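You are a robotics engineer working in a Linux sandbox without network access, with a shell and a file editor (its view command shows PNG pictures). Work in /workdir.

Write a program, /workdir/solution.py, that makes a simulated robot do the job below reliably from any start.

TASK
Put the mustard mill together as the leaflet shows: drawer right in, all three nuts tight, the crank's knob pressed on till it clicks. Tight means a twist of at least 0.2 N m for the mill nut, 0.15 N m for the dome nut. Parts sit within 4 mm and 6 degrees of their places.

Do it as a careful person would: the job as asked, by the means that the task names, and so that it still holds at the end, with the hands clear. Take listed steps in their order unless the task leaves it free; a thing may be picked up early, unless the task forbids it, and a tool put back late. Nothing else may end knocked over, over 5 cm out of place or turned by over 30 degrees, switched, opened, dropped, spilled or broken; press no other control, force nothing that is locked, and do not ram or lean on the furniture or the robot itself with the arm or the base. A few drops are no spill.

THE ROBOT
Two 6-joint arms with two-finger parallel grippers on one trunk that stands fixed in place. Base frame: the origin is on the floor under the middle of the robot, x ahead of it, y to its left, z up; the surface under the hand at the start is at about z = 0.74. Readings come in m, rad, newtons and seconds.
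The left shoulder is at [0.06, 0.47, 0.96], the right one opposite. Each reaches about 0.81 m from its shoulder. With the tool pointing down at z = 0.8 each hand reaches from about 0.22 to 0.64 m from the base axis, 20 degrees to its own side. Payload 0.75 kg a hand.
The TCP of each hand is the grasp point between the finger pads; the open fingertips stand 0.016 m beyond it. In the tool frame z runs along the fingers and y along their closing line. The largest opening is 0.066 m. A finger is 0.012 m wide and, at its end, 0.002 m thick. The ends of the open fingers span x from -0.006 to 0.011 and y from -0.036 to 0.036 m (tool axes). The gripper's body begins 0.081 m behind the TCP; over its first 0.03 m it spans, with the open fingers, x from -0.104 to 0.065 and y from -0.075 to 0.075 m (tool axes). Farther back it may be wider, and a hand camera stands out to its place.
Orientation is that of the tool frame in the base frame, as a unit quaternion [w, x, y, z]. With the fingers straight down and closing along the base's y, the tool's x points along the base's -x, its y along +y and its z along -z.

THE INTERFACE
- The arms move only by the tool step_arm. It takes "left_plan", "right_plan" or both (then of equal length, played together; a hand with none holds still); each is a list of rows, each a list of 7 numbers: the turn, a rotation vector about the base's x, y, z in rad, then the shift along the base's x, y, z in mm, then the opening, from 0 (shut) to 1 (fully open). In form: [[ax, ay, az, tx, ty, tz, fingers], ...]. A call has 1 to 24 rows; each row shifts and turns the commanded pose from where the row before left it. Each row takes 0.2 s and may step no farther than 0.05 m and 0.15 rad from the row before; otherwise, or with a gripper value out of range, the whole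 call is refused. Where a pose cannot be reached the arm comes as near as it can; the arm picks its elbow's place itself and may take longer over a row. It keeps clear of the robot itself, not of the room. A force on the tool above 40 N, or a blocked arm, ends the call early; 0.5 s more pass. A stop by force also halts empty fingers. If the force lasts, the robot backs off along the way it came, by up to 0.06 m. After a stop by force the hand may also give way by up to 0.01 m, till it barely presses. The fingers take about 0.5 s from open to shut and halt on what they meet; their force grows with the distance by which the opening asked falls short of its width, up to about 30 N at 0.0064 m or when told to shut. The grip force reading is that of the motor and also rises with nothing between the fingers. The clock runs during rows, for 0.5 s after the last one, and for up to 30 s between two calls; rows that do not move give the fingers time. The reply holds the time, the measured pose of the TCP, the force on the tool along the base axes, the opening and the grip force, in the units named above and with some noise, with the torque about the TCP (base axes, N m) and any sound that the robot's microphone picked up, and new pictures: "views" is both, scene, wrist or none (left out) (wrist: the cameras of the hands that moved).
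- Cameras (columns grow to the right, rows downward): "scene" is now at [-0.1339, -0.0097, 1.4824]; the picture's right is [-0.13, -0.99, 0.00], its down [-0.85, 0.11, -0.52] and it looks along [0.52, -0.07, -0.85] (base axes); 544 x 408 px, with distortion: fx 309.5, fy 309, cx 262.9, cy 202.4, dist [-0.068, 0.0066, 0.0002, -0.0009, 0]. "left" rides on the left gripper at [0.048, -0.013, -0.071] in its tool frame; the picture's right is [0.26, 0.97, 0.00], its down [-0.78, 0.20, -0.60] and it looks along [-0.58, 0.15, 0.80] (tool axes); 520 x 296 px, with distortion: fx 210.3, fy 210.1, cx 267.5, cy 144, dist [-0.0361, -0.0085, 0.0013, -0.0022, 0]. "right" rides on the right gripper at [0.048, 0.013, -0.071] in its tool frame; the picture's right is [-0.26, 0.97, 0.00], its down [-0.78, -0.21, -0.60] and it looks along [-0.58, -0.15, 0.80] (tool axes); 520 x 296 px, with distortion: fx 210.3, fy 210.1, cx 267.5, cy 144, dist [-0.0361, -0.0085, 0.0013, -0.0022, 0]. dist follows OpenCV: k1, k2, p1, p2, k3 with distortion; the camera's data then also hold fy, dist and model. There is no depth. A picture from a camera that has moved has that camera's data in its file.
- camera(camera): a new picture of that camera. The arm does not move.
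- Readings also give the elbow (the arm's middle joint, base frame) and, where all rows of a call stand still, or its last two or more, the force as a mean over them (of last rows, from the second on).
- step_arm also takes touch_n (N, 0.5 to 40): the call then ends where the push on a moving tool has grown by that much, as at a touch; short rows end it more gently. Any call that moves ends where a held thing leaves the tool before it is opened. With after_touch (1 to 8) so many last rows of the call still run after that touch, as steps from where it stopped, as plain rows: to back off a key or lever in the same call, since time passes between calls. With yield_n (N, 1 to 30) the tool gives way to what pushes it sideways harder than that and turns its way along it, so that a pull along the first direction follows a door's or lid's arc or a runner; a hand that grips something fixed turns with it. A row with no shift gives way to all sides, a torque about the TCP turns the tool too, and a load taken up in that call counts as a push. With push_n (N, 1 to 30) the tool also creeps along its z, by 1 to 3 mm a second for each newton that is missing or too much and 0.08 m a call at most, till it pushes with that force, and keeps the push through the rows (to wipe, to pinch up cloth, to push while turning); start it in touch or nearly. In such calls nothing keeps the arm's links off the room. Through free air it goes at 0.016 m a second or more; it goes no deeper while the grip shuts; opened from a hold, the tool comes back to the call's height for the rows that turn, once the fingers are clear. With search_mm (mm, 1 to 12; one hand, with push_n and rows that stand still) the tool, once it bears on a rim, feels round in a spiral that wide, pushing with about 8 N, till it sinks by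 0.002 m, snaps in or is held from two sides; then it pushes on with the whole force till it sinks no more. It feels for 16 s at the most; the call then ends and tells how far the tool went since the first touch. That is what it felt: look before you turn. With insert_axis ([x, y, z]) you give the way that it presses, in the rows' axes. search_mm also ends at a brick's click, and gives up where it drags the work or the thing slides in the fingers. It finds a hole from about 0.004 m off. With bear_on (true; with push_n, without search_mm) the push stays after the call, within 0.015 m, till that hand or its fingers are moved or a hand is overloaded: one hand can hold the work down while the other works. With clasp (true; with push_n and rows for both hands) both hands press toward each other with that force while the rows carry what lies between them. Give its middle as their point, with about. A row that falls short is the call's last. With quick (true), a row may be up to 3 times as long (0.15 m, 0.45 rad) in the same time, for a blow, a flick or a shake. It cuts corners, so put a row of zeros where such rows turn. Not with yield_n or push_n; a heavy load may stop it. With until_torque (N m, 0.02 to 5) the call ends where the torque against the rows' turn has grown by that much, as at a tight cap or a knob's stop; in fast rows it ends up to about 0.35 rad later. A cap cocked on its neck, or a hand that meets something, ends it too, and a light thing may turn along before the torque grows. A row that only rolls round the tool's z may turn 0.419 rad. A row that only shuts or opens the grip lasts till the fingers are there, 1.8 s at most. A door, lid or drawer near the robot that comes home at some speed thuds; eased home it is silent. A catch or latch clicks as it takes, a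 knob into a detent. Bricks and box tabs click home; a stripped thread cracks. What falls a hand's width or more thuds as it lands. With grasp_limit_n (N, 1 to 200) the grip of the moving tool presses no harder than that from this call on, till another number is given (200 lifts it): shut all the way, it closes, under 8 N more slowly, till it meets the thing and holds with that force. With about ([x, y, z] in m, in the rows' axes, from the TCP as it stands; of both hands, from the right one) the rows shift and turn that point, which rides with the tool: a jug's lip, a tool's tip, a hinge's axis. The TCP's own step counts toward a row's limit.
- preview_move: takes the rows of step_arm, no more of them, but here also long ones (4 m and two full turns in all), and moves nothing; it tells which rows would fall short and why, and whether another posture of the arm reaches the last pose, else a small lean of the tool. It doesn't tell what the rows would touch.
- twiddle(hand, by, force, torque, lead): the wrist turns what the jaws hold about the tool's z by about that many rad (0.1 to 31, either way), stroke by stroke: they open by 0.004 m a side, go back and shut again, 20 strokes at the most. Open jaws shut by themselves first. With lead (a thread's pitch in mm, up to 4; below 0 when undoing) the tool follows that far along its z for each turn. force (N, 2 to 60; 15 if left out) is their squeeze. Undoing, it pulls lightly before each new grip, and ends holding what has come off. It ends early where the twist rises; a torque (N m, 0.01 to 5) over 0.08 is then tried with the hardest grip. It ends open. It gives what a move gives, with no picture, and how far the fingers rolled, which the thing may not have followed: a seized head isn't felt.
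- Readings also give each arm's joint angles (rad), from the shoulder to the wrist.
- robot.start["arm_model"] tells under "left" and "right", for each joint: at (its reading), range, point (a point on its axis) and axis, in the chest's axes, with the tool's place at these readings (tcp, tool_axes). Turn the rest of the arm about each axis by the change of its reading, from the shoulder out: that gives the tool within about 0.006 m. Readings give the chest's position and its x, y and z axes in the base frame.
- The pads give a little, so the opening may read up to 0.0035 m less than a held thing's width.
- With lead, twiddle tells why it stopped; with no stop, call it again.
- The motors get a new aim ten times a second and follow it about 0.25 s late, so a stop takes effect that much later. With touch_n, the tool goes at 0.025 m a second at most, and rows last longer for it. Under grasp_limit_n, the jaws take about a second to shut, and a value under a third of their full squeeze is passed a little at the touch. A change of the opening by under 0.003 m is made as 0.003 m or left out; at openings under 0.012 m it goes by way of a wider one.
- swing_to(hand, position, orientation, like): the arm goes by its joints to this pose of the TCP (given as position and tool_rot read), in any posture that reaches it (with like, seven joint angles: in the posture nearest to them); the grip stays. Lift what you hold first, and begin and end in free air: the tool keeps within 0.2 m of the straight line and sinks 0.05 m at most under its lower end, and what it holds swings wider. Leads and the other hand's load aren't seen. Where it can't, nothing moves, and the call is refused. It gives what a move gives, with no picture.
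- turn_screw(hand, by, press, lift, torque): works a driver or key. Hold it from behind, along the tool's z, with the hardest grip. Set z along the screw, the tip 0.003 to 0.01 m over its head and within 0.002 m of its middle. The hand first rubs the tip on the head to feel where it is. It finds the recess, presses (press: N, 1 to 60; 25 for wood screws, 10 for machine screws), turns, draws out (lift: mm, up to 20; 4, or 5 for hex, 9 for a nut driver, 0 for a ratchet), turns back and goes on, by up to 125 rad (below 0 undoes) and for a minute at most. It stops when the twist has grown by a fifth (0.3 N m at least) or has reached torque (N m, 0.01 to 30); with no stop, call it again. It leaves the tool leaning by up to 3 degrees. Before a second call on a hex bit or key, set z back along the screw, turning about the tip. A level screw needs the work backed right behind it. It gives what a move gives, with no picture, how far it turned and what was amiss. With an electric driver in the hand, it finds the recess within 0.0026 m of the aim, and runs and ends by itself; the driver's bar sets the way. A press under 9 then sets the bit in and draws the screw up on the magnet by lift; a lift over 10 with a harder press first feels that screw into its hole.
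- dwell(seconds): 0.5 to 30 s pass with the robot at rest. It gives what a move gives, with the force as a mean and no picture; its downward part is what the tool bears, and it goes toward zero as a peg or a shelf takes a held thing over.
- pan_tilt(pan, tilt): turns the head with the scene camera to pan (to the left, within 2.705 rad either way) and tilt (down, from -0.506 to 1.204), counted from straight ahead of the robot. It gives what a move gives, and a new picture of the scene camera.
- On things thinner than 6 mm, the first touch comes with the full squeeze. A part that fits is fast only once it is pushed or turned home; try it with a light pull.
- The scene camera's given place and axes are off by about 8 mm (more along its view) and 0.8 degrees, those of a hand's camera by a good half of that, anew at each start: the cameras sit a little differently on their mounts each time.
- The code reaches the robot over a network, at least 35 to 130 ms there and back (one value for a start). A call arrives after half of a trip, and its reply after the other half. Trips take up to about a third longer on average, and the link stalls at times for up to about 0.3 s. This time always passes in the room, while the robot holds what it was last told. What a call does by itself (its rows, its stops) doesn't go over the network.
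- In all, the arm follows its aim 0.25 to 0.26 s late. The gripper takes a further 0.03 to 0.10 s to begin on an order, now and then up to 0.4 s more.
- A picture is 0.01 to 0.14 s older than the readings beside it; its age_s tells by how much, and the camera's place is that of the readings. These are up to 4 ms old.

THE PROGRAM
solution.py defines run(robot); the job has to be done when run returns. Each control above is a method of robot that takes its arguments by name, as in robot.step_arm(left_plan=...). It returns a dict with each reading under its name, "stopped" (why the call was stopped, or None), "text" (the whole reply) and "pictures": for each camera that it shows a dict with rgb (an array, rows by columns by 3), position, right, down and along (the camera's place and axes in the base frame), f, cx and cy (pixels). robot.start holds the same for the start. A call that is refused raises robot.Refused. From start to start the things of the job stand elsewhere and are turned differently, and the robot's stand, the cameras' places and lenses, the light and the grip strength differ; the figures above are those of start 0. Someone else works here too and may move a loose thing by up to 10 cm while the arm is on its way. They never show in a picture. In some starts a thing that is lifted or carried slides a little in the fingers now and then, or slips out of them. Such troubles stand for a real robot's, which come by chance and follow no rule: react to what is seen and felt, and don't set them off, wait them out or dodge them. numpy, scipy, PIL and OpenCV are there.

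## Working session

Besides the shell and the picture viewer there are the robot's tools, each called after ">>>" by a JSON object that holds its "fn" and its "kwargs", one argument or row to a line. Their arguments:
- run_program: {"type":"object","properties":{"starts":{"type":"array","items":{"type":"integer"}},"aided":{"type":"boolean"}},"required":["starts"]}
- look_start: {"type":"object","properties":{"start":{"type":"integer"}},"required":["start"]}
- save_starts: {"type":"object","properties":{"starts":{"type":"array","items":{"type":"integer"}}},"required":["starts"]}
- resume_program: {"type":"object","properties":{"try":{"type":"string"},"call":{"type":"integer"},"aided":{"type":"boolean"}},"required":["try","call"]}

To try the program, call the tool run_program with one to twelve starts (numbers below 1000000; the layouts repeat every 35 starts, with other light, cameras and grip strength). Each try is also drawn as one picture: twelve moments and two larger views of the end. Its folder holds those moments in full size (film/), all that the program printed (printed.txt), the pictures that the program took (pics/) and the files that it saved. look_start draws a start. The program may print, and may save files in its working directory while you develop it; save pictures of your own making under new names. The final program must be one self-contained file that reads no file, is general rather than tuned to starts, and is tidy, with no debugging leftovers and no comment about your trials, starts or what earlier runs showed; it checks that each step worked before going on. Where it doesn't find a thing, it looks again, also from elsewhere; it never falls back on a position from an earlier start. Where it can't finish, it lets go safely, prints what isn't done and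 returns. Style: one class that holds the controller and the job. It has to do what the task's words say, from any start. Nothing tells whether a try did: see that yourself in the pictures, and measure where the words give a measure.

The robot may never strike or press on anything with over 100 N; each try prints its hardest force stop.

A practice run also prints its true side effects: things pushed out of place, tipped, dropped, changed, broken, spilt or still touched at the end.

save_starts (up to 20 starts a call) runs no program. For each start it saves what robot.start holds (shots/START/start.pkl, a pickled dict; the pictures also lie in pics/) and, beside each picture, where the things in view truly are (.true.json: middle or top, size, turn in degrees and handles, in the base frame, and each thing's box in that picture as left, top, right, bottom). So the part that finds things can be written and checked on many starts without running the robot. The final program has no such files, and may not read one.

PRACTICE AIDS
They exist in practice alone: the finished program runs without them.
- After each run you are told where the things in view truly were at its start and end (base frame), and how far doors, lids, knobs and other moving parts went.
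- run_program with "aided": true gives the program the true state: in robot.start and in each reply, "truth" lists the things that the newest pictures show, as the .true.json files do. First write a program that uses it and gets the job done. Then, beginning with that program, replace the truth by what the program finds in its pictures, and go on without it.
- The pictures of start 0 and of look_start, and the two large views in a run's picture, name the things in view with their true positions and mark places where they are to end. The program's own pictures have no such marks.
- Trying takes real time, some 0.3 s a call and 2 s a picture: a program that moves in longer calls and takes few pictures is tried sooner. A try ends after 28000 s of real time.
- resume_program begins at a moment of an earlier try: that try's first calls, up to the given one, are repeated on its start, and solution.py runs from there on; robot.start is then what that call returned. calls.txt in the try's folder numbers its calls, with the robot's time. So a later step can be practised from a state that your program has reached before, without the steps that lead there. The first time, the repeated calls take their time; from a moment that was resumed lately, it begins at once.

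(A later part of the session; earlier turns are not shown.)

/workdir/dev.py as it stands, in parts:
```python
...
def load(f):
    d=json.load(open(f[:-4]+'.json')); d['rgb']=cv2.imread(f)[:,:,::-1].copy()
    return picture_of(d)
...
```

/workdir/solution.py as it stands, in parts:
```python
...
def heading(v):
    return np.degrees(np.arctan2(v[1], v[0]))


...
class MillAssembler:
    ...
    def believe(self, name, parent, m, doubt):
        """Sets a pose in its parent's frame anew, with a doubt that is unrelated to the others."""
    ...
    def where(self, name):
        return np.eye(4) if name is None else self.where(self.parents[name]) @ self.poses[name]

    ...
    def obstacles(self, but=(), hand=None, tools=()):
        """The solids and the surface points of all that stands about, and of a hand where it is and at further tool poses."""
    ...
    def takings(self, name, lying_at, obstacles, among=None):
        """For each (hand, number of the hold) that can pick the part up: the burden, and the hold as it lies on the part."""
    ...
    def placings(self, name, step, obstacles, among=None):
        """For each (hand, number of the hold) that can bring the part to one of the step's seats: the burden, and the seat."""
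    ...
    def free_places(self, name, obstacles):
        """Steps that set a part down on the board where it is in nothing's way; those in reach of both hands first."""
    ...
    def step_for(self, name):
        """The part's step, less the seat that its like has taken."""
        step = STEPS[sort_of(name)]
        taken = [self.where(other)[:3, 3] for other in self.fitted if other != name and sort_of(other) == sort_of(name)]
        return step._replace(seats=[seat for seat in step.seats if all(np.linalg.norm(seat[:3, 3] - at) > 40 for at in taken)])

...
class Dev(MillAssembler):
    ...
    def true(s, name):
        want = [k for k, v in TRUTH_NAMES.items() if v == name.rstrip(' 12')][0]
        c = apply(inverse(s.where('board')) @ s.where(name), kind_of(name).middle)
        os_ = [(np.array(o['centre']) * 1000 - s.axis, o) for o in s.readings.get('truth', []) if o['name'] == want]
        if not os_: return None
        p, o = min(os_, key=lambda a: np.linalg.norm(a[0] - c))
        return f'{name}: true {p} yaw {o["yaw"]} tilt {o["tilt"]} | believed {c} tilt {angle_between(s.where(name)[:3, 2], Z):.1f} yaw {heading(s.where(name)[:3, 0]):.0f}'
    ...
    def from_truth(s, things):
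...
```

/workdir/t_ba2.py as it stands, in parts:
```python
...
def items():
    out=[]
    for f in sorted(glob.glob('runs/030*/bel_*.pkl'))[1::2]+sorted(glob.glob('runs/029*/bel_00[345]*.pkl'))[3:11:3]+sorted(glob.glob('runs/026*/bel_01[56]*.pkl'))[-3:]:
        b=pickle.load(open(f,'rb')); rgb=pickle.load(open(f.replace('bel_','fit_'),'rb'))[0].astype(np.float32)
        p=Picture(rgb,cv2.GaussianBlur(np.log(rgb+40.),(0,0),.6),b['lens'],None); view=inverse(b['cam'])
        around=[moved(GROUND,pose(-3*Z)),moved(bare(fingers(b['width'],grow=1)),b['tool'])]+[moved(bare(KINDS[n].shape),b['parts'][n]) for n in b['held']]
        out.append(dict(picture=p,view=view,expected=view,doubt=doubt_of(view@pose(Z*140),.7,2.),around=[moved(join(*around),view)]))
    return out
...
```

```bash
cd /workdir && cat src/e_belief.py src/f_motion.py
```

```text
# ---------------------------------------------------------------- the controller and the job

SLACK = doubt_of(np.eye(4), 0.25, 0.7)
GRIPPED, SLIPPED = doubt_of(pose(PAD), (0.6, 0.8, 0.8), (0.7, 0.25, 0.7)), doubt_of(pose(PAD), (1.5, 7, 2), (4, 0.5, 4))
SHOVED, BOARD_RIM = doubt_of(np.eye(4), (0.01, 0.01, 3), (7, 7, 0.01)), outline(rectangle(*BOARD), 0, spacing=8)
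STANDOFF, HOVER, OPEN_TO_TAKE, OPEN_TO_LEAVE = 50, 16, 18, 8
# taken is the hold as it lies on the part at the pick, hold the same on the twin that goes to the seat
Carry = namedtuple('Carry', 'cost name hand taken hold seat step')


def sort_of(name):
    return name.rstrip(' 12')


def kind_of(name):
    return KINDS[sort_of(name)]


def raised(m, by):
    return pose(by * Z) @ m


def backed(tool, by):
    return tool @ pose(-by * Z)


class MillAssembler:
    """Keeps one belief about arms, cameras and parts in the mill's frame, and does the job by it."""

    def __init__(self, robot):
        self.robot, self.readings = robot, dict(robot.start)
        self.parents, self.poses, self.slots, self.doubt = {}, {}, {}, np.zeros((0, 0))
        self.parts, self.fitted, self.arms, self.leaflet = set(), [], {}, NOTHING
        self.believe('mill', None, np.eye(4), 0)
        self.believe('board', None, np.eye(4), 0.02 * SHOVED)
        self.believe('base', 'board', np.eye(4), 0)
        for hand in HANDS:
            joints = self.read_joints(hand)
            self.arms[hand] = SimpleNamespace(joints=joints, offsets=np.zeros(6), aim=tool_at(joints), opening=WIDEST, load=None,
                                              sides=np.zeros(6), trim=np.zeros(6))
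            mount = inverse(pose(SHOULDERS[hand]) @ tool_at(joints)) @ picture_of(robot.start['pictures'][hand]).given
            self.believe(hand + ' shoulder', 'base', pose(SHOULDERS[hand]), doubt_of(np.eye(4), 0.3, 3))
            self.believe(hand + ' joints', hand + ' shoulder', tool_at(joints), np.diag(np.radians([1, 0.7, 0.9, 2.5, 1.5, 2.5]) ** 2))
            self.believe(hand, hand + ' joints', np.eye(4), SLACK)
            self.believe(hand + ' camera', hand, mount, doubt_of(np.eye(4), (0.3, 0.5, 0.5), (3, 3, 7)))

    # ------------------------------------------------------------ the belief: a tree of poses with one covariance

    def believe(self, name, parent, m, doubt):
        """Sets a pose in its parent's frame anew, with a doubt that is unrelated to the others."""
        if name not in self.slots:
            self.slots[name] = slice(len(self.doubt), len(self.doubt) + 6)
            self.doubt = np.pad(self.doubt, (0, 6))
        slot = self.slots[name]
        self.doubt[slot] = self.doubt[:, slot] = 0
        self.doubt[slot, slot] = doubt
        self.parents[name], self.poses[name] = parent, m

    def loosen(self, name, doubt):
        self.doubt[self.slots[name], self.slots[name]] += doubt

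    def where(self, name):
        return np.eye(4) if name is None else self.where(self.parents[name]) @ self.poses[name]

    def slopes(self, name):
        """How a pose in the mill's frame moves with each entry of the belief."""
        if name is None:
            return np.zeros((6, len(self.doubt)))
        slopes = self.slopes(self.parents[name])
        if name.endswith(' joints'):
            arm = self.arms[name.split()[0]]
            own = adjoint(self.where(self.parents[name])) @ joint_motions(joint_frames(arm.joints + arm.offsets))
        else:
            own = adjoint(self.where(name))
        slopes[:, self.slots[name]] += own
        return slopes

    def correct(self, change):
        for name, slot in self.slots.items():
            if name.endswith(' joints'):
                arm = self.arms[name.split()[0]]
                arm.offsets += change[slot]
                self.poses[name] = tool_at(arm.joints + arm.offsets)
            else:
                self.poses[name] = self.poses[name] @ pose_of(change[slot])

    def read_joints(self, hand):
        w, x, y, z = self.readings[hand + '_tool_rot']
        tool = pose(np.array(self.readings[hand + '_position']) * 1000 - SHOULDERS[hand], Rotation.from_quat([x, y, z, w]).as_matrix())
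        angles = np.delete(self.readings[hand + '_joint angles'], 2) * SENSE[hand]
        joints = joints_for(tool, angles)
        return angles if joints is None else joints

    def width(self, hand):
        return self.readings[hand + '_gripper_width'] * 1000

    def call(self, control, **arguments):
        """Calls a control and takes in its readings. What no calibration explains fades as a hand moves on."""
        reply = getattr(self.robot, control)(**arguments)
        self.readings.update(reply)
        for hand, arm in self.arms.items():
            arm.joints = self.read_joints(hand)
            tool, slot = tool_at(arm.joints + arm.offsets), self.slots[hand]
            kept = np.exp(-np.dot(apart(tool, self.poses[hand + ' joints']), (1, 3)) / 200)
            self.poses[hand + ' joints'], self.poses[hand] = tool, pose_of(kept * motion_of(self.poses[hand]))
            self.doubt[slot] *= kept
            self.doubt[:, slot] *= kept
            self.loosen(hand, (1 - kept ** 2) * SLACK)
        return reply

    # ------------------------------------------------------------ looking

    def snap(self, camera):
        return picture_of(self.call('camera', camera=camera)['pictures'][camera])

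    def shape_of(self, name, but=()):
        """The shape to look for. The mill's includes what is fitted to it."""
        if name == 'mill':
            return join(MILL, *(moved(kind_of(n).shape, self.where(n)) for n in self.fitted if n not in but))
        return BOARD_RIM if name == 'board' else fingers(self.width(name), BLACK) if name in HANDS else kind_of(name).shape

    def scenery(self, camera, but):
        """The solids that may hide or back a thing, in the camera's frame."""
        shapes = [moved(bare(kind_of(name).shape), self.where(name)) for name in sorted(self.parts - set(but))]
        shapes += [moved(bare(join(moved(GROUND, pose(-3 * Z)), FIXTURES, self.leaflet)), self.where('board'))]
        shapes += [bare(MILL)] * ('mill' not in but)
        for hand in set(HANDS) - set(but):
            shape = fingers(self.width(hand), grow=0.7) if hand == camera else gripper(round(self.width(hand)))
            shapes.append(moved(bare(shape), self.where(hand)))
        return [moved(join(*shapes), inverse(self.where(camera + ' camera')))]

    def measure(self, camera, picture, name, but=()):
        """Fits a thing's shape to the picture; gives the fit and the change that it asks of the belief."""
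        to_camera = inverse(self.where(camera + ' camera'))
        expected = to_camera @ self.where(name)
        slopes = adjoint(to_camera) @ (self.slopes(name) - self.slopes(camera + ' camera'))
        middle = kind_of(name).middle if name in self.parts else TOP * Z * (name == 'mill')
        doubt = slopes @ self.doubt @ slopes.T + doubt_of(expected @ pose(middle), 0.12, 0.2)
        members = [name] + [n for n in self.fitted if name == 'mill' and n not in but]
        found = fit(picture, self.shape_of(name, but), expected, doubt, self.scenery(camera, members))
        gain = np.linalg.solve(doubt, slopes @ self.doubt).T
        return found, gain @ motion_of(found.view @ inverse(expected)), gain @ (doubt - found.doubt) @ gain.T

    def observe(self, camera, picture, name, but=()):
        """Corrects the belief by where the picture shows the thing; tells whether it does show it.

        Where a held part or the mill is found better by taking it to have slipped, it has.
        """
        best = self.measure(camera, picture, name, but)
        held = self.parents[name] in HANDS
        if held or name == 'mill' and best[0].match < 0.65 and best[0].count >= 40:
            carry, kept = adjoint(inverse(self.poses[name])), self.doubt.copy()
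            self.loosen(*((name, carry @ SLIPPED @ carry.T) if held else ('board', SHOVED)))
            slipped = self.measure(camera, picture, name, but)
            if slipped[0].match > max(best[0].match + 0.1, 0.45 if held else 0.6):
                best = slipped
            else:
                self.doubt = kept
        found, change, learned = best
        if found.match < 0.45 or found.count < 12:
            return False
        self.correct(change)
        self.doubt -= (learned + learned.T) / 2
        return True

    def look(self, hand, *names):
        """Takes a picture and measures what the hand holds, the mill and the things named; gives those that were seen."""
        picture = self.snap(hand)
        return {name for name in (self.arms[hand].load or hand, 'mill', 'board', *names) if self.observe(hand, picture, name, names)}

    # ------------------------------------------------------------ moving

    def joints_to(self, hand, tool, near=PARKED):
        """The joint readings at which the tool truly has this pose."""
        joints = joints_for(inverse(self.where(hand + ' shoulder')) @ tool @ inverse(self.poses[hand]), near)
        return None if joints is None else joints - self.arms[hand].offsets

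    def take_command(self, hand):
        """Makes the arm's aim known, by sending it to where it is."""
        self.arms[hand].aim = tool_at(self.arms[hand].joints)
        self.call('swing_to', hand=hand, position=self.readings[hand + '_position'],
                  orientation=self.readings[hand + '_tool_rot'], like=self.readings[hand + '_joint angles'])

    def send(self, hand, aims, **options):
        arm, rows = self.arms[hand], []
        for aim in aims:
            rows.append([*vector_of(aim[:3, :3] @ arm.aim[:3, :3].T), *(aim[:3, 3] - arm.aim[:3, 3]), arm.opening / WIDEST])
            arm.aim = aim
        for part in np.array_split(np.array(rows), -(-len(rows) // 24)):
            reply = self.call('step_arm', **{hand + '_plan': part.tolist()}, **options)
            if reply['stopped'] or 'out of reach' in reply['text']:
                arm.aim = tool_at(arm.joints)
                raise RuntimeError(f"the {hand} arm {reply['stopped'] or 'fell short'}")

    def drive(self, hand, path, free=True, force=(0, 0, 0)):
        """Leads the joints along a path, aiming each beyond it by what it sags and sticks, and by what the force takes.

        Slight turns of the aim are left out, as the wrist follows them roughly. A move in free air teaches the rest of the lag.
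        """
        arm, aims = self.arms[hand], [self.arms[hand].aim]
        last, load_kg = arm.joints.copy(), kind_of(arm.load).kg if arm.load else 0
        for joints in path:
            frames = joint_frames(joints)
            wanted = joints + joint_torques(frames, frames[-1][:3, 3], force) / STIFFNESS
            moving = np.abs(wanted - last) > LEAST_TURN
            arm.sides[moving], last[moving] = np.sign(wanted - last)[moving], wanted[moving]
            sag, band = joint_play(frames, load_kg)
            aims.append(tool_at(wanted - sag + arm.sides * band + arm.trim))
            if apart(*aims[-2:])[1] < 0.4:
                aims[-1][:3, :3] = aims[-2][:3, :3]
        self.send(hand, aims[1:])
        if free:
            trim = joints_for(arm.aim, arm.joints) - arm.joints + sag - arm.sides * band
            arm.trim = np.clip(trim, -0.025, 0.025)
        elif np.linalg.norm(self.where(hand)[:2, 3]) < 120:
            self.loosen('board', 0.001 * SHOVED)
        if arm.load:
            carry = adjoint(inverse(self.poses[arm.load]))
            self.loosen(arm.load, 0.05 * carry @ GRIPPED @ carry.T)

    def follow(self, hand, tools, **options):
        path = [self.arms[hand].joints]
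        for tool in tools:
            path.append(self.joints_to(hand, tool, path[-1]))
            if path[-1] is None:
                raise RuntimeError(f'the {hand} arm is out of reach')
        self.drive(hand, path[1:], **options)

    def tip(self, hand):
        """The point of the tool's frame that has to be exact: the foot of what it holds, or else the pads' middle."""
        load = self.arms[hand].load
        return self.poses[load][:3, 3] if load else PAD

    def slide(self, hand, tool, pace=8.0, leeway=0.7, **options):
        """Moves the tip straight to where this tool pose has it, by about pace a row; turns within the leeway are left out."""
        start = self.where(hand)
        if apart(start, tool)[1] < leeway:
            tool = pose(apply(tool, self.tip(hand)) - apply(start, self.tip(hand))) @ start
        count = int(1.3 * max(apart(start, tool)) / pace) + 1
        self.follow(hand, [between(start, tool, np.sin(np.pi / 2 * (i + 1) / count)) for i in range(count)], **options)

    def steer(self, hand, tool, within=0.5, pace=8.0):
        """Slides to a pose in free air till the tip is there."""
        for _ in range(4):
            self.slide(hand, tool, pace)
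            if np.linalg.norm(apply(tool, self.tip(hand)) - apply(self.where(hand), self.tip(hand))) < within:
                return

    def set_opening(self, hand, opening, **options):
        self.arms[hand].opening = float(np.clip(opening, 0, WIDEST))
        self.send(hand, [self.arms[hand].aim], **options)

    def obstacles(self, but=(), hand=None, tools=()):
        """The solids and the surface points of all that stands about, and of a hand where it is and at further tool poses."""
        names = [name for name in sorted(self.parts) if name not in but and self.parents[name] != OTHER.get(hand, '')]
        board = self.where('board')
        solids = [bare(MILL), moved(bare(join(FIXTURES, self.leaflet)), board), moved(DECK, self.where('base'))]
        solids += [moved(bare(kind_of(name).shape), self.where(name)) for name in names]
        points = [MILL_SKIN, apply(board, FIXTURES_SKIN), apply(board, self.leaflet.points)]
        points += [apply(self.where(name), kind_of(name).skin) for name in names]
        for tool in [self.where(hand), *tools] if hand else []:
            solids.append(moved(bare(gripper(round(self.width(hand)))), tool))
            points.append(apply(tool, hand_skin(round(self.width(hand)))))
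        return join(*solids), np.concatenate(points)

    def clearance(self, hand, joints, body, obstacles):
        """How far the hand's body and its forearm stay from the ground, and from all else."""
        frames = self.where(hand + ' shoulder') @ np.array(joint_frames(joints + self.arms[hand].offsets))
        tool, (solids, points) = frames[-1] @ self.poses[hand], obstacles
        corners, near = apply(tool, body.points), apply(inverse(tool), points)
        near = near[(np.abs(near - (-20, 0, -55)) < (130, 100, 200)).all(1)]
        return gap(GROUND, apply(inverse(self.where('board')), corners)), min(gap(body, near), gap(solids, corners), gap(FOREARM_SOLID, apply(inverse(frames[3]), points[::3])))

    def route(self, hand, goal):
        """Postures to pass on a clear way to the goal's joints: straight if it can be, else arched, else roundabout."""
        arm, obstacles = self.arms[hand], self.obstacles(hand=OTHER[hand])
        body = gripper(round(max(arm.opening, self.width(hand))))
        if arm.load:
            points = apply(self.poses[arm.load], kind_of(arm.load).skin)
            spread = unit(np.array(list(itertools.product((-1, 0, 1), repeat=3))))
            body = join(body, solid(points[np.unique((points @ spread.T).argmax(0))]))
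        ends = [min(self.clearance(hand, q, body, obstacles)) for q in (arm.joints, goal)]
        chance, arch = np.random.default_rng(0), np.array([0, -1, 0, 0, 0.5, 0])
        for attempt in range(150):
            height = 0.06 * min(attempt // 2, 8)
            shares = (0.3, 0.7) if attempt % 2 else (0, 1)
            stops = [arm.joints + s * (goal - arm.joints) + height * arch for s in shares]
            if attempt > 17:
                stops = [q + chance.normal(0, (0.2, 0.15, 0.3, 0.2, 0.2, 0.3)) for q in stops]
            path = joint_path([arm.joints, *stops, goal], 12.0)
            wanted = np.minimum(np.minimum(ends[0] - 1.5 + 2 * np.arange(len(path)), ends[1] - 1.5 + 2 * np.arange(len(path))[::-1]), 20)
            if all((LIMITS[:, 0] < q).all() and (q < LIMITS[:, 1]).all() and q[2] > 0.33 for q in stops) and all(
                    min(self.clearance(hand, path[i], body, obstacles)) > wanted[i] for i in chance.permutation(len(path))):
                return [arm.joints, *stops, goal]
        raise RuntimeError(f'the {hand} arm has no clear way')

    def travel(self, hand, tool=None):
        """Takes the hand on a clear way to a tool pose, or to its parking place."""
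        goal = PARKED if tool is None else self.joints_to(hand, tool)
        if tool is None and np.abs(self.arms[hand].joints - PARKED).max() < 0.1:
            return
        if goal is None:
            raise RuntimeError(f'the {hand} arm is out of reach')
        self.arms[hand].trim *= 0.5
        self.drive(hand, joint_path(self.route(hand, goal), 28.0, eased=True)[1:])
```

```bash
cd /workdir && cat x_dev.py x_exp.py e5.py t_plan.py dev.py lg.sh
```

```text
import pickle, time, os, traceback
np.set_printoptions(precision=1, suppress=True, linewidth=200)
TRUTH_NAMES = {'mill drawer': 'drawer', 'grinding ring': 'ring', 'grinding cone': 'cone', 'brass hopper': 'hopper', 'black pillar': 'pillar',
               'mill bridge': 'bridge', 'mill nut': 'mill nut', 'red crank': 'crank', 'dome nut': 'dome nut', 'crank knob': 'knob'}
LOG = open('log.txt', 'w')
class Dev(MillAssembler):
    calls = 0; shots = 0; loud = True
    def say(s, *a):
        print(f'[{s.calls} {s.readings["clock"]:.0f}s]', *a, file=LOG, flush=True)
    def call(s, control, **k):
        s.calls += 1
        r = super().call(control, **k)
        extra = {key: v for key, v in r.items() if not key.startswith(('left_', 'right_', 'chest', 'head', 'left joints', 'right joints')) and key not in ('clock', 'text', 'pictures', 'truth', 'taken') and v}
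        if extra: s.say('REPLY', extra)
        return r
    def snap(s, camera):
        s.shots += 1
        return super().snap(camera)
    def measure(s, camera, picture, name, but=()):
        out = super().measure(camera, picture, name, but); s._all.append(out[0])
        return out
    _all = []
    def observe(s, camera, picture, name, but=()):
        before = inverse(s.where(camera + ' camera')) @ s.where(name)
        around = s.scenery(camera, [name] + [n for n in s.fitted if name == 'mill' and n not in but])
        shape = s.shape_of(name, but); s._all = []
        ok = super().observe(camera, picture, name, but); f = s._all[0]
        if len(s._all) > 1 and s._all[1].match > max(f.match + 0.1, 0.45 if name != 'mill' else 0.6): f = s._all[1]; s.say('JUMP', name, round(s._all[0].match, 2))
        mid = pose(kind_of(name).middle if name in s.parts else TOP * Z * (name == 'mill'))
        d = apart(before @ mid, f.view @ mid)
        if f.count: s._line.append(f'{name}{"" if ok else "!"} {f.match:.2f}/{f.count:.0f} {d[0]:.1f}mm {d[1]:.1f}d')
        sm = visible_edges(picture, moved(shape, f.view), around)
        if len(sm.points):
            pl, w = edge_candidates(picture, sm, 2)
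            s._dots.append((sm.pixels, (np.minimum(2 * w, 1) * np.exp(-.5 * (pl / .8) ** 2)).max(1)))
        s._pic = picture
        return ok
    _line = []; _dots = []
    def flush(s, camera):
        if s.loud: s.say('look', camera[0], '; '.join(s._line))
        if s._dots:
            pickle.dump((s._pic.rgb.astype(np.uint8), s._dots, '; '.join(s._line)), open(f'fit_{s.calls:04d}.pkl', 'wb'))
            pickle.dump(dict(lens=s._pic.lens, cam=s.where(camera + ' camera'), tool=s.where(camera) if camera in HANDS else None, width=s.width(camera) if camera in HANDS else 0, hand=camera,
                             parts={n: s.where(n) for n in s.parts}, held=[n for n in s.parts if s.parents[n] in HANDS], fitted=list(s.fitted), truth=s.readings.get('truth'), axis=getattr(s, 'axis', None)), open(f'bel_{s.calls:04d}.pkl', 'wb'))
        s._line = []; s._dots = []
    def look(s, hand, *names, **k):
        s._line = []; s._dots = []
        seen = super().look(hand, *names, **k); s.flush(hand)
        return seen
    def drive(s, hand, path, **k):
        super().drive(hand, path, **k)
        if s.loud > 1:
            a = s.arms[hand]; e = s.where(hand + ' shoulder')[:3, :3] @ (tool_at(a.joints)[:3, 3] - tool_at(path[-1])[:3, 3])
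            s.say('  drive', hand[0], len(path), 'miss', e, 'q', (a.joints - path[-1]) * 1000, 'side', a.sides.astype(int), 'F', np.array(s.readings[hand + '_force']))
    def checkpoint(s, tag):
        d = {k: v for k, v in s.__dict__.items() if k not in ('robot', '_pic', '_all', '_found', '_dots', '_line')}
        d['leaflet'] = tuple(s.leaflet); d['readings'] = {k: v for k, v in s.readings.items() if k != 'pictures'}
        pickle.dump(d, open(f'ck_{tag}.pkl', 'wb')); print(tag, s.calls, end='; '); s.say('CHECKPOINT', tag, 'call', s.calls, 'shots', s.shots, 'cpu', round(time.process_time()))
    @classmethod
    def restore(cls, robot, path):
        s = cls.__new__(cls); s.__dict__.update(pickle.load(open(path, 'rb'))); s.leaflet = Shape(*s.leaflet); s.robot = robot
        s.readings.update(robot.start); s.calls = 0
        if 'board' not in s.parents:
            s.believe('board', None, np.eye(4), 0.02 * SHOVED); s.parents['base'] = 'board'
            for n in s.parts:
                if s.parents[n] is None: s.parents[n] = 'mill' if n in s.fitted else 'board'
            for a in s.arms.values(): a.posted = False
        return s
    def true(s, name):
        want = [k for k, v in TRUTH_NAMES.items() if v == name.rstrip(' 12')][0]
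        c = apply(inverse(s.where('board')) @ s.where(name), kind_of(name).middle)
        os_ = [(np.array(o['centre']) * 1000 - s.axis, o) for o in s.readings.get('truth', []) if o['name'] == want]
        if not os_: return None
        p, o = min(os_, key=lambda a: np.linalg.norm(a[0] - c))
        return f'{name}: true {p} yaw {o["yaw"]} tilt {o["tilt"]} | believed {c} tilt {angle_between(s.where(name)[:3, 2], Z):.1f} yaw {heading(s.where(name)[:3, 0]):.0f}'
    def take_truth(s, name, o):
        c = np.array(o['centre']) * 1000 - s.axis
        R = turn(Z, o['yaw'] + (90 if name in ('drawer', 'bridge') else 0)); opts = [R]
        if o['tilt'] > 70: opts = [R @ turn(X, o['tilt']), R @ turn(X, -o['tilt'])]
        elif o['tilt']: opts = [R @ turn(a, g * o['tilt']) for a in (Y, X) for g in (-1, 1)]
        mid = kind_of(name).middle
        s.guesses[name] = [pose(c, r) @ pose(-mid) for r in opts]
        s.parts.add(name); s.believe(name, 'board', s.guesses[name][0], doubt_of(pose(mid), 1.5, 1.5))
    def from_truth(s, things):
        body = [o for o in things if o['name'] == 'mill body'][0]
        s.axis = np.array([body['centre'][0] * 1000 + 28, body['centre'][1] * 1000, 748])
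        s.believe('base', 'board', pose(-s.axis), doubt_of(np.eye(4), 0.2, 2))
        s.guesses = {}
        for o in things:
            c = np.array(o['centre']) * 1000 - s.axis
            if 'leaflet' in o['name']:
                s.leaflet = moved(prism(rectangle(-210, 210, -97, 97), -8, 257, STEEL, spacing=10), pose(c * (1, 1, 0), turn(Z, o['yaw'])))
            if o['name'] not in TRUTH_NAMES: continue
            name = TRUTH_NAMES[o['name']]
            if name in ('pillar', 'mill nut'): name += ' 2' if name + ' 1' in s.parts else ' 1'
            s.take_truth(name, o)
    def refind(s, name):
        for h in HANDS:
            if not s.arms[h].load: s.travel(h)
        s.call('camera', camera='scene')
        things = [(np.array(o['centre']) * 1000 - s.axis, o) for o in s.readings['truth'] if o['name'] in TRUTH_NAMES]
        for n in sorted(s.parts - set(s.fitted)):
            if s.parents[n] != 'board': continue
            c = apply(s.where(n), kind_of(n).middle)
            cand = [(np.linalg.norm(p - c), o) for p, o in things if TRUTH_NAMES[o['name']] == n.rstrip(' 12')]
            if cand:
                d, o = min(cand, key=lambda a: a[0])
                if d > 4 or n == name: s.say('refind', n, f'moved {d:.0f}', o['yaw'], o['tilt']); s.take_truth(n, o)
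    def sort_out(s, name):
        if len(s.guesses[name]) < 2: return
        mid = kind_of(name).middle; c = apply(s.where(name), mid); hand = 'left' if c[1] > 0 else 'right'
        opts = [backed(pose(c, aimed(az, lean)), 70) for az in range(0, 360, 15) for lean in (15, 30)]
        i, cost = s.easiest(hand, opts, lambda t: [(t, 66)], s.obstacles())
        s.arms[hand].opening = WIDEST; s.travel(hand, opts[i]); s.look(hand); p = s._pic; sc = []
        for g in s.guesses[name]:
            s.believe(name, 'board', g, doubt_of(pose(mid), 1.5, 1.5)); sc.append(s.measure(hand, p, name)[0].match)
        s.say('sort out', name, np.array(sc) * 100)
        s.guesses[name] = [s.guesses[name][int(np.argmax(sc))]]
        s.believe(name, 'board', s.guesses[name][0], doubt_of(pose(mid), 1.5, 1.5)); s.look(hand, name)
    def begin(s):
        s.from_truth(s.robot.start['truth'])
        for h in HANDS: s.take_command(h)
        for h in HANDS: s.travel(h)
        for h in HANDS:
            sg = 1 if h == 'left' else -1
            for at, az, lean in (((-120, sg * 120, 190), -sg * 45, 15), ((-130, sg * 40, 130), -sg * 20, 30)):
                if strain(s.joints_to(h, pose(at, aimed(az, lean)))) < 99:
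                    s.travel(h, pose(at, aimed(az, lean))); s.look(h)
            s.travel(h)
    def fetch(s, name):
        for attempt in range(8):
            s.sort_out(name)
            t = time.process_time(); c = s.plan(name); step = c.step
            T = c.seat @ c.hold.tool; P = s.where(c.name) @ c.taken.tool
            s.say('PLAN', c.name, c.hand, c.seat[:3, 3], f'cost {c.cost:.1f} pick az {heading(P[:3, 2]):.0f} lean {angle_between(P[:3, 2], -Z):.0f} place az {heading(T[:3, 2]):.0f} lean {angle_between(T[:3, 2], -Z):.0f}', f'{time.process_time() - t:.1f}s')
            s.travel(OTHER[c.hand])
            try:
                s.pick(c)
                s.say('width', s.width(c.hand), 'in hand', s.in_hand(c.name, c))
                s.watcher = s.place(c); s.say('in hand', s.in_hand(c.name, c))
                if c.name == name and step.gates == STEPS[sort_of(name)].gates and step is not CONE_STAND: return c
                s.let_go(c.hand, 'board'); s.look(c.hand, c.name); s.say('ASIDE', s.true(c.name))
            except RuntimeError as e:
                s.say('TROUBLE', e); a = s.arms[c.hand]
                if 'not go in' in str(e): raise
                if a.load: s.believe(c.name, 'board', s.where(c.name), np.eye(6)); a.load = None
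                s.set_opening(c.hand, min(66, c.hold.width + 18)); s.slide(c.hand, backed(s.where(c.hand), 30), free=False); s.take_command(c.hand); s.refind(c.name)
        raise RuntimeError('no luck')
    def post(s, hand, target, tools):
        ok = super().post(hand, target, tools); T = s.where(hand)
        s.say('POST', ok, hand, f'az {heading(T[:3, 2]):.0f} lean {angle_between(T[:3, 2], -Z):.0f} back {np.linalg.norm(T[:3, 3] - target):.0f}'); return ok
    def pass_gate(s, name, seat, step, gate, *a):
        n = s.calls; super().pass_gate(name, seat, step, gate, *a); s.say('PASSED', name, round(gate), 'calls', s.calls - n); print(f'<{s.calls - n}>', end='')
    def in_hand(s, name, c):
        return motion_of(pose(-PAD) @ s.poses[name] @ c.hold.tool @ pose(PAD)) * (57, 57, 57, 1, 1, 1)
    def slide(s, hand, tool, *a, **k):
        super().slide(hand, tool, *a, **k)
        n = s.arms[hand].load
        if n and s.loud: s.say('   at', s.where(n)[:3, 3], 'miss', s.where(n)[:3, 3] - (tool @ s.poses[n])[:3, 3], f'tilt {angle_between(s.where(n)[:3, 2], Z):.1f} yaw {heading(s.where(n)[:3, 0]):.1f}', 'F', np.array(s.readings[hand + '_force']))
    def put(s, name):
        c = s.fetch(name); s.leave(c, name)
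    def leave(s, c, name):
        s.let_go(c.hand, 'mill'); s.look(c.hand, name); s.look(s.watcher, name); s.say(s.true(name))
        m = s.poses[name]; s.believe(name, 'mill', pose((*m[:2, 3], c.seat[2, 3]), turn_between(m[:3, 2], Z) @ m[:3, :3]), doubt_of(np.eye(4), 0.3, (0.6, 0.6, 0.3)))
        s.fitted.append(name); s.checkpoint(name.replace(' ', ''))
def arc(s, hand, name, at, leans):
    ob = s.obstacles(but=[name]); best = []
    for lean in leans:
        run = []
        for az in range(180, -181, -5):
            T = pose(at, aimed(az, lean)) @ pose(-PAD); q = s.joints_to(hand, T)
            if strain(q) < 1.2 and min(s.clearance(hand, q, gripper(36), ob)) > 1.5 and (not run or np.abs(q - lastq).max() < 0.5): run.append((az, lean)); lastq = q
            else: run = []
            if len(run) > len(best): best = list(run)
    return best
def tq(s, h):
    return f'F {np.array(s.readings[h + "_force"])} T {np.array(s.readings[h + "_ft_torque"]) * 100} w {s.width(h):.1f}'

def twist(s, h, name):
    F = np.array(s.readings[h + '_force']); T = np.array(s.readings[h + '_ft_torque']); tool = s.where(h)
    r = (tool[:3, 3] - apply(s.where(name), (0, 0, 10))) / 1000
    a = s.arms[h]; lag = (joints_for(a.aim, a.joints) - a.joints) * 1000
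    return f'Tz {(T + np.cross(r, F))[2]:.2f} Ttool {T @ tool[:3, 2]:.2f} lag {lag[3:]} F {F} w {s.width(h):.1f}'
def strokes(s, h, name, leans, count, grip=12.5, marks=('bridge',)):
    run = arc(s, h, name, apply(s.where(name), (0, 0, grip)), leans); s.say('arc', run[0], run[-1])
    lean = run[0][1]; a0, a1 = run[0][0], max(run[-1][0], run[0][0] - 150)
    tool = lambda az, dz=0: pose(apply(s.where(name), (0, 0, grip + dz)), aimed(az, lean)) @ pose(-PAD)
    s.arms[h].opening = 36
    s.travel(h, backed(tool(a0), 30)); s.look(h, name, *marks)
    for k in range(count):
        s.steer(h, tool(a0), 1.0); s.look(h, name, *marks)
        s.set_opening(h, 0)
        s.follow(h, [tool(az, -0.5) for az in np.linspace(a0, a1, int((a0 - a1) / 6) + 1)], free=False)
        s.say(k, twist(s, h, name))
        s.set_opening(h, 36)
        s.loosen(name, doubt_of(np.eye(4), 0, (0.1, 0.1, 0.6)))
        s.look(h, name, *marks); s.say(s.true(name))
        s.follow(h, [tool(az) for az in np.linspace(a1, a0, int((a0 - a1) / 6) + 1)])
def finish(s, h, name, leans, grip=12.5, marks=('bridge',), step=8, count=1):
    run = arc(s, h, name, apply(s.where(name), (0, 0, grip)), leans)
    lean = run[0][1]; a0, a1 = run[0][0], max(run[-1][0], run[0][0] - 150)
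    tool = lambda az, dz=0: pose(apply(s.where(name), (0, 0, grip + dz)), aimed(az, lean)) @ pose(-PAD)
    s.steer(h, tool(a0), 1.0); s.look(h, name, *marks)
    s.set_opening(h, 0); s.say('shut', twist(s, h, name)); over = 0
    for az in np.arange(a0 - step, a1, -step):
        s.follow(h, [tool(az + step / 2, -0.5), tool(az, -0.5)], free=False)
        s.call('camera', camera=h)
        s.say(az, twist(s, h, name), s.true(name).split('|')[0])
def run(robot):
    s = Dev(robot); s.loud = 1
    try:
        s.begin(); s.checkpoint('begin')
        for name in ('drawer', 'ring', 'cone', 'hopper', 'pillar 1', 'pillar 2', 'bridge', 'crank', 'dome nut'):
            s.put(name)
    except Exception: traceback.print_exc(file=__import__('sys').stdout, limit=-2)
import sys,pickle,time
exec(open('/workdir/solution.py').read())
class R: pass
for k in map(int,sys.argv[1:]):
    r=R(); r.start=pickle.load(open(f'shots/{k}/start.pkl','rb'))
    import glob,json
    f=glob.glob(f'shots/{k}/pics/*scene.true.json')[0]; T=json.load(open(f)); T=T if isinstance(T,list) else T['things']
    s=Dev(r); s.from_truth(T); out=[]; t0=time.time()
    for n in s.guesses:  # the guess that clears the board best
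        s.poses[n]=max(s.guesses[n],key=lambda g:apply(g,kind_of(n).skin)[:,2].min())
    for name in ('drawer', 'ring', 'cone', 'hopper', 'pillar 1', 'pillar 2', 'bridge','mill nut 1','mill nut 2','crank','dome nut','knob'):
        if name not in s.parts: out.append(name[:4]+':??'); continue
        for i in range(4):
            try: c=s.plan(name)
            except RuntimeError: out.append(name+':NONE'); m=s.step_for(name).seats[0]; break
            m=c.seat; fin=c.name==name and c.step.gates==STEPS[sort_of(name)].gates and c.step is not CONE_STAND
            out.append(f'{c.name[:2]}:{c.hand[0]}{c.cost:.0f}/{angle_between(c.hold.tool[:3,2],-Z):.0f}'+('' if fin else f'>({m[0,3]:.0f},{m[1,3]:.0f})'))
            s.believe(c.name,None,m,np.eye(6))
            if fin: break
        if name=='crank': m=pose(CRANK_Z*Z,turn(Z,120))
        s.believe(name,None,m,np.eye(6)); s.fitted.append(name)
    print(k,s.axis[:2],' '.join(out),f'{time.time()-t0:.0f}s',flush=True)
import glob,json,pickle,os,sys,time
for _f in sorted(glob.glob('/workdir/src/[a-d]*_*.py')): exec(compile(open(_f).read(),_f,'exec'))
np.set_printoptions(precision=2, suppress=True, linewidth=200)
def load(f):
    d=json.load(open(f[:-4]+'.json')); d['rgb']=cv2.imread(f)[:,:,::-1].copy()
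    return picture_of(d)
def pic(run,n,h): return load(glob.glob(f'/workdir/runs/{run}*/pics/{n:03d}_{h}.png')[0])
def draw(p,px,s=3,cols=None,crop=None,gamma=0.75,flip=False,extra=None,label=None):
    im=(255*(p.rgb[:,:,::-1]/255)**gamma).astype(np.uint8)
    H,W=im.shape[:2]
    x0,y0,x1,y1=crop if crop is not None else (0,0,W,H)
    M=np.array([[s,0,(-x0+.5)*s-.5],[0,s,(-y0+.5)*s-.5]],float)
    im=cv2.warpAffine(im,M,(int((x1-x0)*s),int((y1-y0)*s)),flags=cv2.INTER_CUBIC)
    def dots(px,cols,c0):
        for i,q in enumerate(px):
            u=(M@[*q,1])*16
            if abs(u).max()<1e6: cv2.circle(im,(int(u[0]),int(u[1])),int(16*max(.8,s/5)),c0 if cols is None else tuple(map(int,cols[i])),-1,cv2.LINE_AA,4)
    dots(px,cols,(0,255,0))
    if extra is not None: dots(extra,None,(255,0,255))
    if flip: im=cv2.rotate(im,cv2.ROTATE_180)
    if label: cv2.putText(im,label,(4,16),0,0.5,(0,255,255),1,cv2.LINE_AA)
    return im
def sheet(ims,cols,out='/workdir/pics/m.png'):
    H=max(i.shape[0] for i in ims);W=max(i.shape[1] for i in ims)
    ims=[cv2.copyMakeBorder(i,0,H-i.shape[0],0,W-i.shape[1],0) for i in ims]
    while len(ims)%cols: ims.append(np.zeros_like(ims[0]))
    cv2.imwrite(out,np.vstack([np.hstack(ims[i:i+cols]) for i in range(0,len(ims),cols)]))
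def readings(run):
    """picture file -> (readings at that time)"""
    d=sorted(glob.glob(f'/workdir/runs/{run}*'))[0]
    L=pickle.load(open(d+'/log.pkl','rb')); last={}; out=[]
    for name,k,r in L:
        last={**last,**r}
        for cam,data in (r.get('pictures') or {}).items(): out.append((cam,picture_of(data),last))
    return out
def tool_of(r,h):
    q=r[h+'_tool_rot']; return pose(np.array(r[h+'_position'])*1000,Rotation.from_quat([*q[1:],q[0]]).as_matrix())
def overlay(p,shape,view,around=(),**k):
    s=visible_edges(p,moved(shape,view),around)
    if len(s.points)==0: return draw(p,[],**k)
    pl,w=edge_candidates(p,s,2)
    f=(np.minimum(2*w,1)*np.exp(-.5*(pl/.8)**2)).max(1)
    if k.get('crop')=='auto':
        c=(s.pixels.min(0)+s.pixels.max(0))/2; r=k.pop('half',None) or (s.pixels.max(0)-s.pixels.min(0)).max()/2+10
        size=k.pop('size',400); k['s']=size/(2*r); k['crop']=(c[0]-r,c[1]-r,c[0]+r,c[1]+r)
    return draw(p,s.pixels,cols=[(0,255*min(1,2*a),255*min(1,2-2*a)) for a in f],**k)
from scipy.spatial import cKDTree
def bundle(build, dims, free, items, rounds=((5,2.),(3,1.),(2,.7),(2,.5),(2,.5)), sig=3.0, verbose=True):
    """items: dicts(picture, view, expected, doubt, around). Refines dims[free] and the views."""
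    dims=dict(dims); d0=np.array([dims[k] for k in free],float); nd=len(free)
    for reach,sc in rounds:
        base=build(dims); pert=[build({**dims,k:dims[k]+1e-4}) for k in free]
        data=[]
        for it in items:
            p=it['picture']; sh=moved(base,it['view']); s=visible_edges(p,sh,it.get('around',()))
            if len(s.points)<8: data.append(None); continue
            P0=edges_seen_from(sh,np.zeros(3))[0]; idx=cKDTree(P0).query(s.points)[1]
            Jd=np.zeros((len(idx),nd))
            for j,q in enumerate(pert):
                P1=edges_seen_from(moved(q,it['view']),np.zeros(3))[0]
                if len(P1)==len(P0): Jd[:,j]=((project(p.lens,P1[idx])-s.pixels)*s.normals).sum(1)/1e-4
            Jp=(pixel_motion(p.lens,s.points)*s.normals[:,:,None]).sum(1)
            pl,w=edge_candidates(p,s,reach)
            prior=np.linalg.inv(it['doubt']+doubt_of(it['expected'],1e-3,1e-3))
            data.append([s,Jd,Jp,pl,w,prior,motion_of(it['view']@inverse(it['expected'])),np.zeros(6)])
        dd=np.zeros(nd); cur=np.array([dims[k] for k in free],float)
        for _ in range(6):
            A=np.eye(nd)/sig**2; b=-(cur-d0)/sig**2; keep=[]; ms=[]
            for D in data:
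                if D is None: keep.append(None); continue
                s,Jd,Jp,pl,w,prior,sf,mo=D
                mi=pl-(Jd@dd+Jp@mo)[:,None]; be=w**2*np.exp(-.5*(mi/sc)**2); be/=be.sum(1,keepdims=True)+.04
                tr=s.weights*be.sum(1)/(1.5*sc)**2; wa=(be*pl).sum(1)/np.maximum(be.sum(1),1e-9)
                Hi=np.linalg.inv(Jp.T@(Jp*tr[:,None])+prior); B=Jp.T@(Jd*tr[:,None]); g=Jp.T@(tr*wa)-prior@sf
                A+=Jd.T@(Jd*tr[:,None])-B.T@Hi@B; b+=Jd.T@(tr*wa)-B.T@Hi@g; keep.append((Hi,B,g))
                ms.append(np.average((np.minimum(2*w,1)*np.exp(-.5*(mi/.8)**2)).max(1),weights=s.weights))
            dd=np.linalg.solve(A,b)
            for D,K in zip(data,keep):
                if D: D[7]=K[0]@(K[2]-K[1]@dd)
        for k,v in zip(free,dd): dims[k]+=v
        for it,D in zip(items,data):
            if D:
                m=D[7]; c=D[0].points.mean(0)
                it['view']=pose(m[3:]+np.cross(m[:3],c))@turned_about(c,turn_of(m[:3]))@it['view']
    if verbose:
        sd=np.sqrt(np.diag(np.linalg.inv(A)))
        print(' '.join(f'{k}={dims[k]:.2f}({s:.2f})' for k,s in zip(free,sd))); print('match',np.array(ms))
    return dims
def rough_fingers(w,grow=7):
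    out=[]
    for sg in (1,-1):
        pts=[(x,sg*(w/2+y),z) for x,y,z in [(-4-grow,-grow,17+grow),(9+grow,-grow,17+grow),(-4-grow,2+grow,17+grow),(9+grow,2+grow,17+grow),(-30,-grow,-55),(32,-grow,-55),(-30,28,-55),(32,28,-55)]]
        out.append(block(pts,FINGER))
    return join(*out)
def part_views(name,maxd=200):
    out=[]
    for it in pickle.load(open('/workdir/part_items.pkl','rb')):
        p=Picture(*it['picture'])
        for o in it['truth']:
            if o['name']!=name: continue
            c=apply(inverse(it['cam']),np.array(o['centre'])*1000); px=project(p.lens,c); d=np.linalg.norm(c)
            ar=[moved(fingers(66,grow=1),it['V'])]
            if d<maxd and c[2]>0 and in_frame(p,px,20) and cast(ar[0],np.zeros(3),c[None])[1][0]<0:
                out.append({**it,'picture':p,'o':o,'d':d,'around':ar})
    return sorted(out,key=lambda i:i['d'])
def upright(it,half,size=380,gamma=.7,pts=None,cols=None):
    c=np.array(it['o']['centre'])*1000; e=it['cam'][:3,3]; f=unit(c-e); r=unit(np.cross(f,Z)); dn=np.cross(f,r)
    g=(np.arange(size)+.5)/size*2*half-half
    P=c+g[None,:,None]*r+g[:,None,None]*dn
    px=project(it['picture'].lens,apply(inverse(it['cam']),P)).astype(np.float32)
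    im=cv2.remap((255*(it['picture'].rgb[:,:,::-1]/255)**gamma).astype(np.uint8),px,None,cv2.INTER_CUBIC)
    if pts is not None:
        for i,q in enumerate(apply(it['cam'],pts)-e):
            q=q/(q@f)*np.linalg.norm(c-e); u=((np.array([q@r,q@dn])+half)/2/half*size-.5)*16
            cv2.circle(im,(int(u[0]),int(u[1])),17,tuple(map(int,cols[i])),-1,cv2.LINE_AA,4)
    cv2.putText(im,f"el{np.degrees(np.arcsin(-f[2])):.0f} d{it['d']:.0f} az{heading(f):.0f} y{it['o']['yaw']:.0f} t{it['o']['tilt']}",(4,14),0,0.45,(255,0,0),1,cv2.LINE_AA)
    return im
# usage: lg.sh run from-pattern to-pattern [grep -v pattern]
sed -n "/$2/,/$3/p" runs/$1/log.txt | grep -v "${4:-zzzz}" | sed 's/  */ /g; s/\[ /[/g' | cut -c1-170
```

```bash
cd /workdir && cat > t_b.py <<'EOF'
import sys,pickle,time,glob,json
exec(open('/workdir/solution.py').read())
class R: pass
k=int(sys.argv[1])
r=R(); r.start=pickle.load(open(f'shots/{k}/start.pkl','rb'))
f=glob.glob(f'shots/{k}/pics/*scene.true.json')[0]; T=json.load(open(f)); T=T if isinstance(T,list) else T['things']
s=Dev(r); s.from_truth(T)
for n in sorted(s.parts): print(n, s.where(n)[:3,3], round(heading(s.where(n)[:3,0])))
for name in ('drawer', 'ring', 'cone', 'hopper', 'pillar 1', 'pillar 2'):
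    s.believe(name,None,s.step_for(name).seats[0],np.eye(6)); s.fitted.append(name)
name='bridge'; ob=s.obstacles(but=[name]); step=s.step_for(name)
tk=s.takings(name,s.where(name),ob); pl=s.placings(name,step,ob)
print('takings',{k:round(v[0],1) for k,v in tk.items()}); print('placings',{k:round(v[0],1) for k,v in pl.items()})
for i,st in enumerate(itertools.islice(s.free_places(name,ob),40)):
    print(st.seats[0][:3,3], round(heading(st.seats[0][:3,0])), {k:round(v[0],1) for k,v in s.takings(name,st.seats[0],ob,pl).items()}, {k:round(v[0],1) for k,v in s.placings(name,st,ob,tk).items()})
EOF
python t_b.py 4 | cut -c1-260
```

```text
bridge [-50. 290.   7.] 0
cone [-189.   -49.    -0.5] -7
crank [-182.7  313.9   -0.2] -117
dome nut [-101.  -227.    -0.3] -10
drawer [-173.1  150.     0.2] 0
hopper [ 39.  165.   -0.1] -94
knob [-170.1 -263.2   13. ] -84
mill nut 1 [ -50. -235.    0.] -90
mill nut 2 [ -18. -352.    0.] -83
pillar 1 [  56.  -232.     0.2] -176
pillar 2 [  40.  -155.     0.2] -165
ring [-184.  -163.     0.2] -64
takings {('left', 0): np.float64(0.7), ('left', 1): np.float64(0.8), ('left', 2): np.float64(0.9), ('left', 3): np.float64(1.0), ('left', 4): np.float64(1.1), ('left', 5): np.float64(1.1), ('left', 6): np.float64(2.3), ('left', 7): np.float64(2.1), ('left', 8)
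placings {('right', 5): np.float64(3.7), ('right', 10): np.float64(4.3), ('right', 11): np.float64(2.8)}
[-195.   30.    0.] 0 {} {('left', 0): np.float64(3.8), ('left', 6): np.float64(3.6)}
[-195.    0.    0.] 0 {} {('left', 0): np.float64(4.4), ('left', 6): np.float64(4.1)}
[-195.   60.    0.] 0 {} {('left', 0): np.float64(3.5), ('left', 6): np.float64(3.4)}
[-195.  -30.    0.] 0 {} {}
[-195.   90.    0.] 0 {} {('left', 0): np.float64(3.3), ('left', 6): np.float64(3.3)}
[-195.  -60.    0.] 0 {} {}
[-195.  120.    0.] 0 {} {('left', 0): np.float64(3.3), ('left', 6): np.float64(3.3)}
[-195.  -90.    0.] 0 {} {}
[-165.   30.    0.] 0 {} {('left', 0): np.float64(4.2), ('left', 6): np.float64(3.9)}
[-165.    0.    0.] 0 {} {('left', 0): np.float64(5.6), ('left', 6): np.float64(5.0)}
[-195.  150.    0.] 0 {} {('left', 0): np.float64(3.2), ('left', 6): np.float64(3.2)}
[-195. -120.    0.] 0 {} {}
[-165.  120.    0.] 0 {} {('left', 0): np.float64(3.3), ('left', 6): np.float64(3.3)}
[-165.  120.    0.] 150 {} {('left', 0): np.float64(3.3), ('left', 6): np.float64(3.3)}
[-165.  150.    0.] 0 {} {('left', 0): np.float64(3.3), ('left', 6): np.float64(3.3)}
[-165.  150.    0.] 30 {} {('left', 0): np.float64(3.3), ('left', 6): np.float64(3.2)}
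[-165.  150.    0.] 150 {} {('left', 0): np.float64(3.3), ('left', 6): np.float64(3.3)}
[-165.   60.    0.] 0 {} {('left', 0): np.float64(3.7), ('left', 6): np.float64(3.5)}
[-165.   60.    0.] 150 {} {('left', 0): np.float64(3.7), ('left', 6): np.float64(3.7)}
[-165.  -30.    0.] 0 {} {}
[-135.  150.    0.] 60 {} {('left', 0): np.float64(3.3), ('left', 6): np.float64(3.3)}
[-135.  150.    0.] 90 {} {('left', 0): np.float64(3.3), ('left', 6): np.float64(3.3)}
[-135.  150.    0.] 120 {} {('left', 0): np.float64(3.3), ('left', 6): np.float64(3.3)}
[-135.  150.    0.] 150 {} {('left', 0): np.float64(3.3), ('left', 6): np.float64(3.3)}
[-195. -150.    0.] 0 {} {}
[-165.   90.    0.] 0 {} {('left', 0): np.float64(3.4), ('left', 6): np.float64(3.4)}
[-165.   90.    0.] 150 {} {('left', 0): np.float64(3.5), ('left', 6): np.float64(3.4)}
[-165. -120.    0.] 0 {} {}
[-165. -120.    0.] 30 {} {}
[-105.  150.    0.] 60 {} {('left', 0): np.float64(3.4), ('left', 6): np.float64(3.3)}
[-105.  150.    0.] 90 {} {('left', 0): np.float64(3.4), ('left', 6): np.float64(3.4)}
[-105.  150.    0.] 120 {} {('left', 0): np.float64(3.4), ('left', 6): np.float64(3.4)}
[-105.  150.    0.] 150 {} {('left', 0): np.float64(3.4), ('left', 6): np.float64(3.4)}
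[-165. -150.    0.] 0 {} {}
[-165. -150.    0.] 30 {} {}
[-165. -150.    0.] 150 {} {}
[-165.  -60.    0.] 0 {} {}
[-165.  -60.    0.] 30 {} {}
[-75. 150.   0.] 60 {} {('left', 0): np.float64(5.1), ('left', 6): np.float64(4.0)}
[-75. 150.   0.] 90 {} {('left', 0): np.float64(3.6), ('left', 6): np.float64(3.5)}
```

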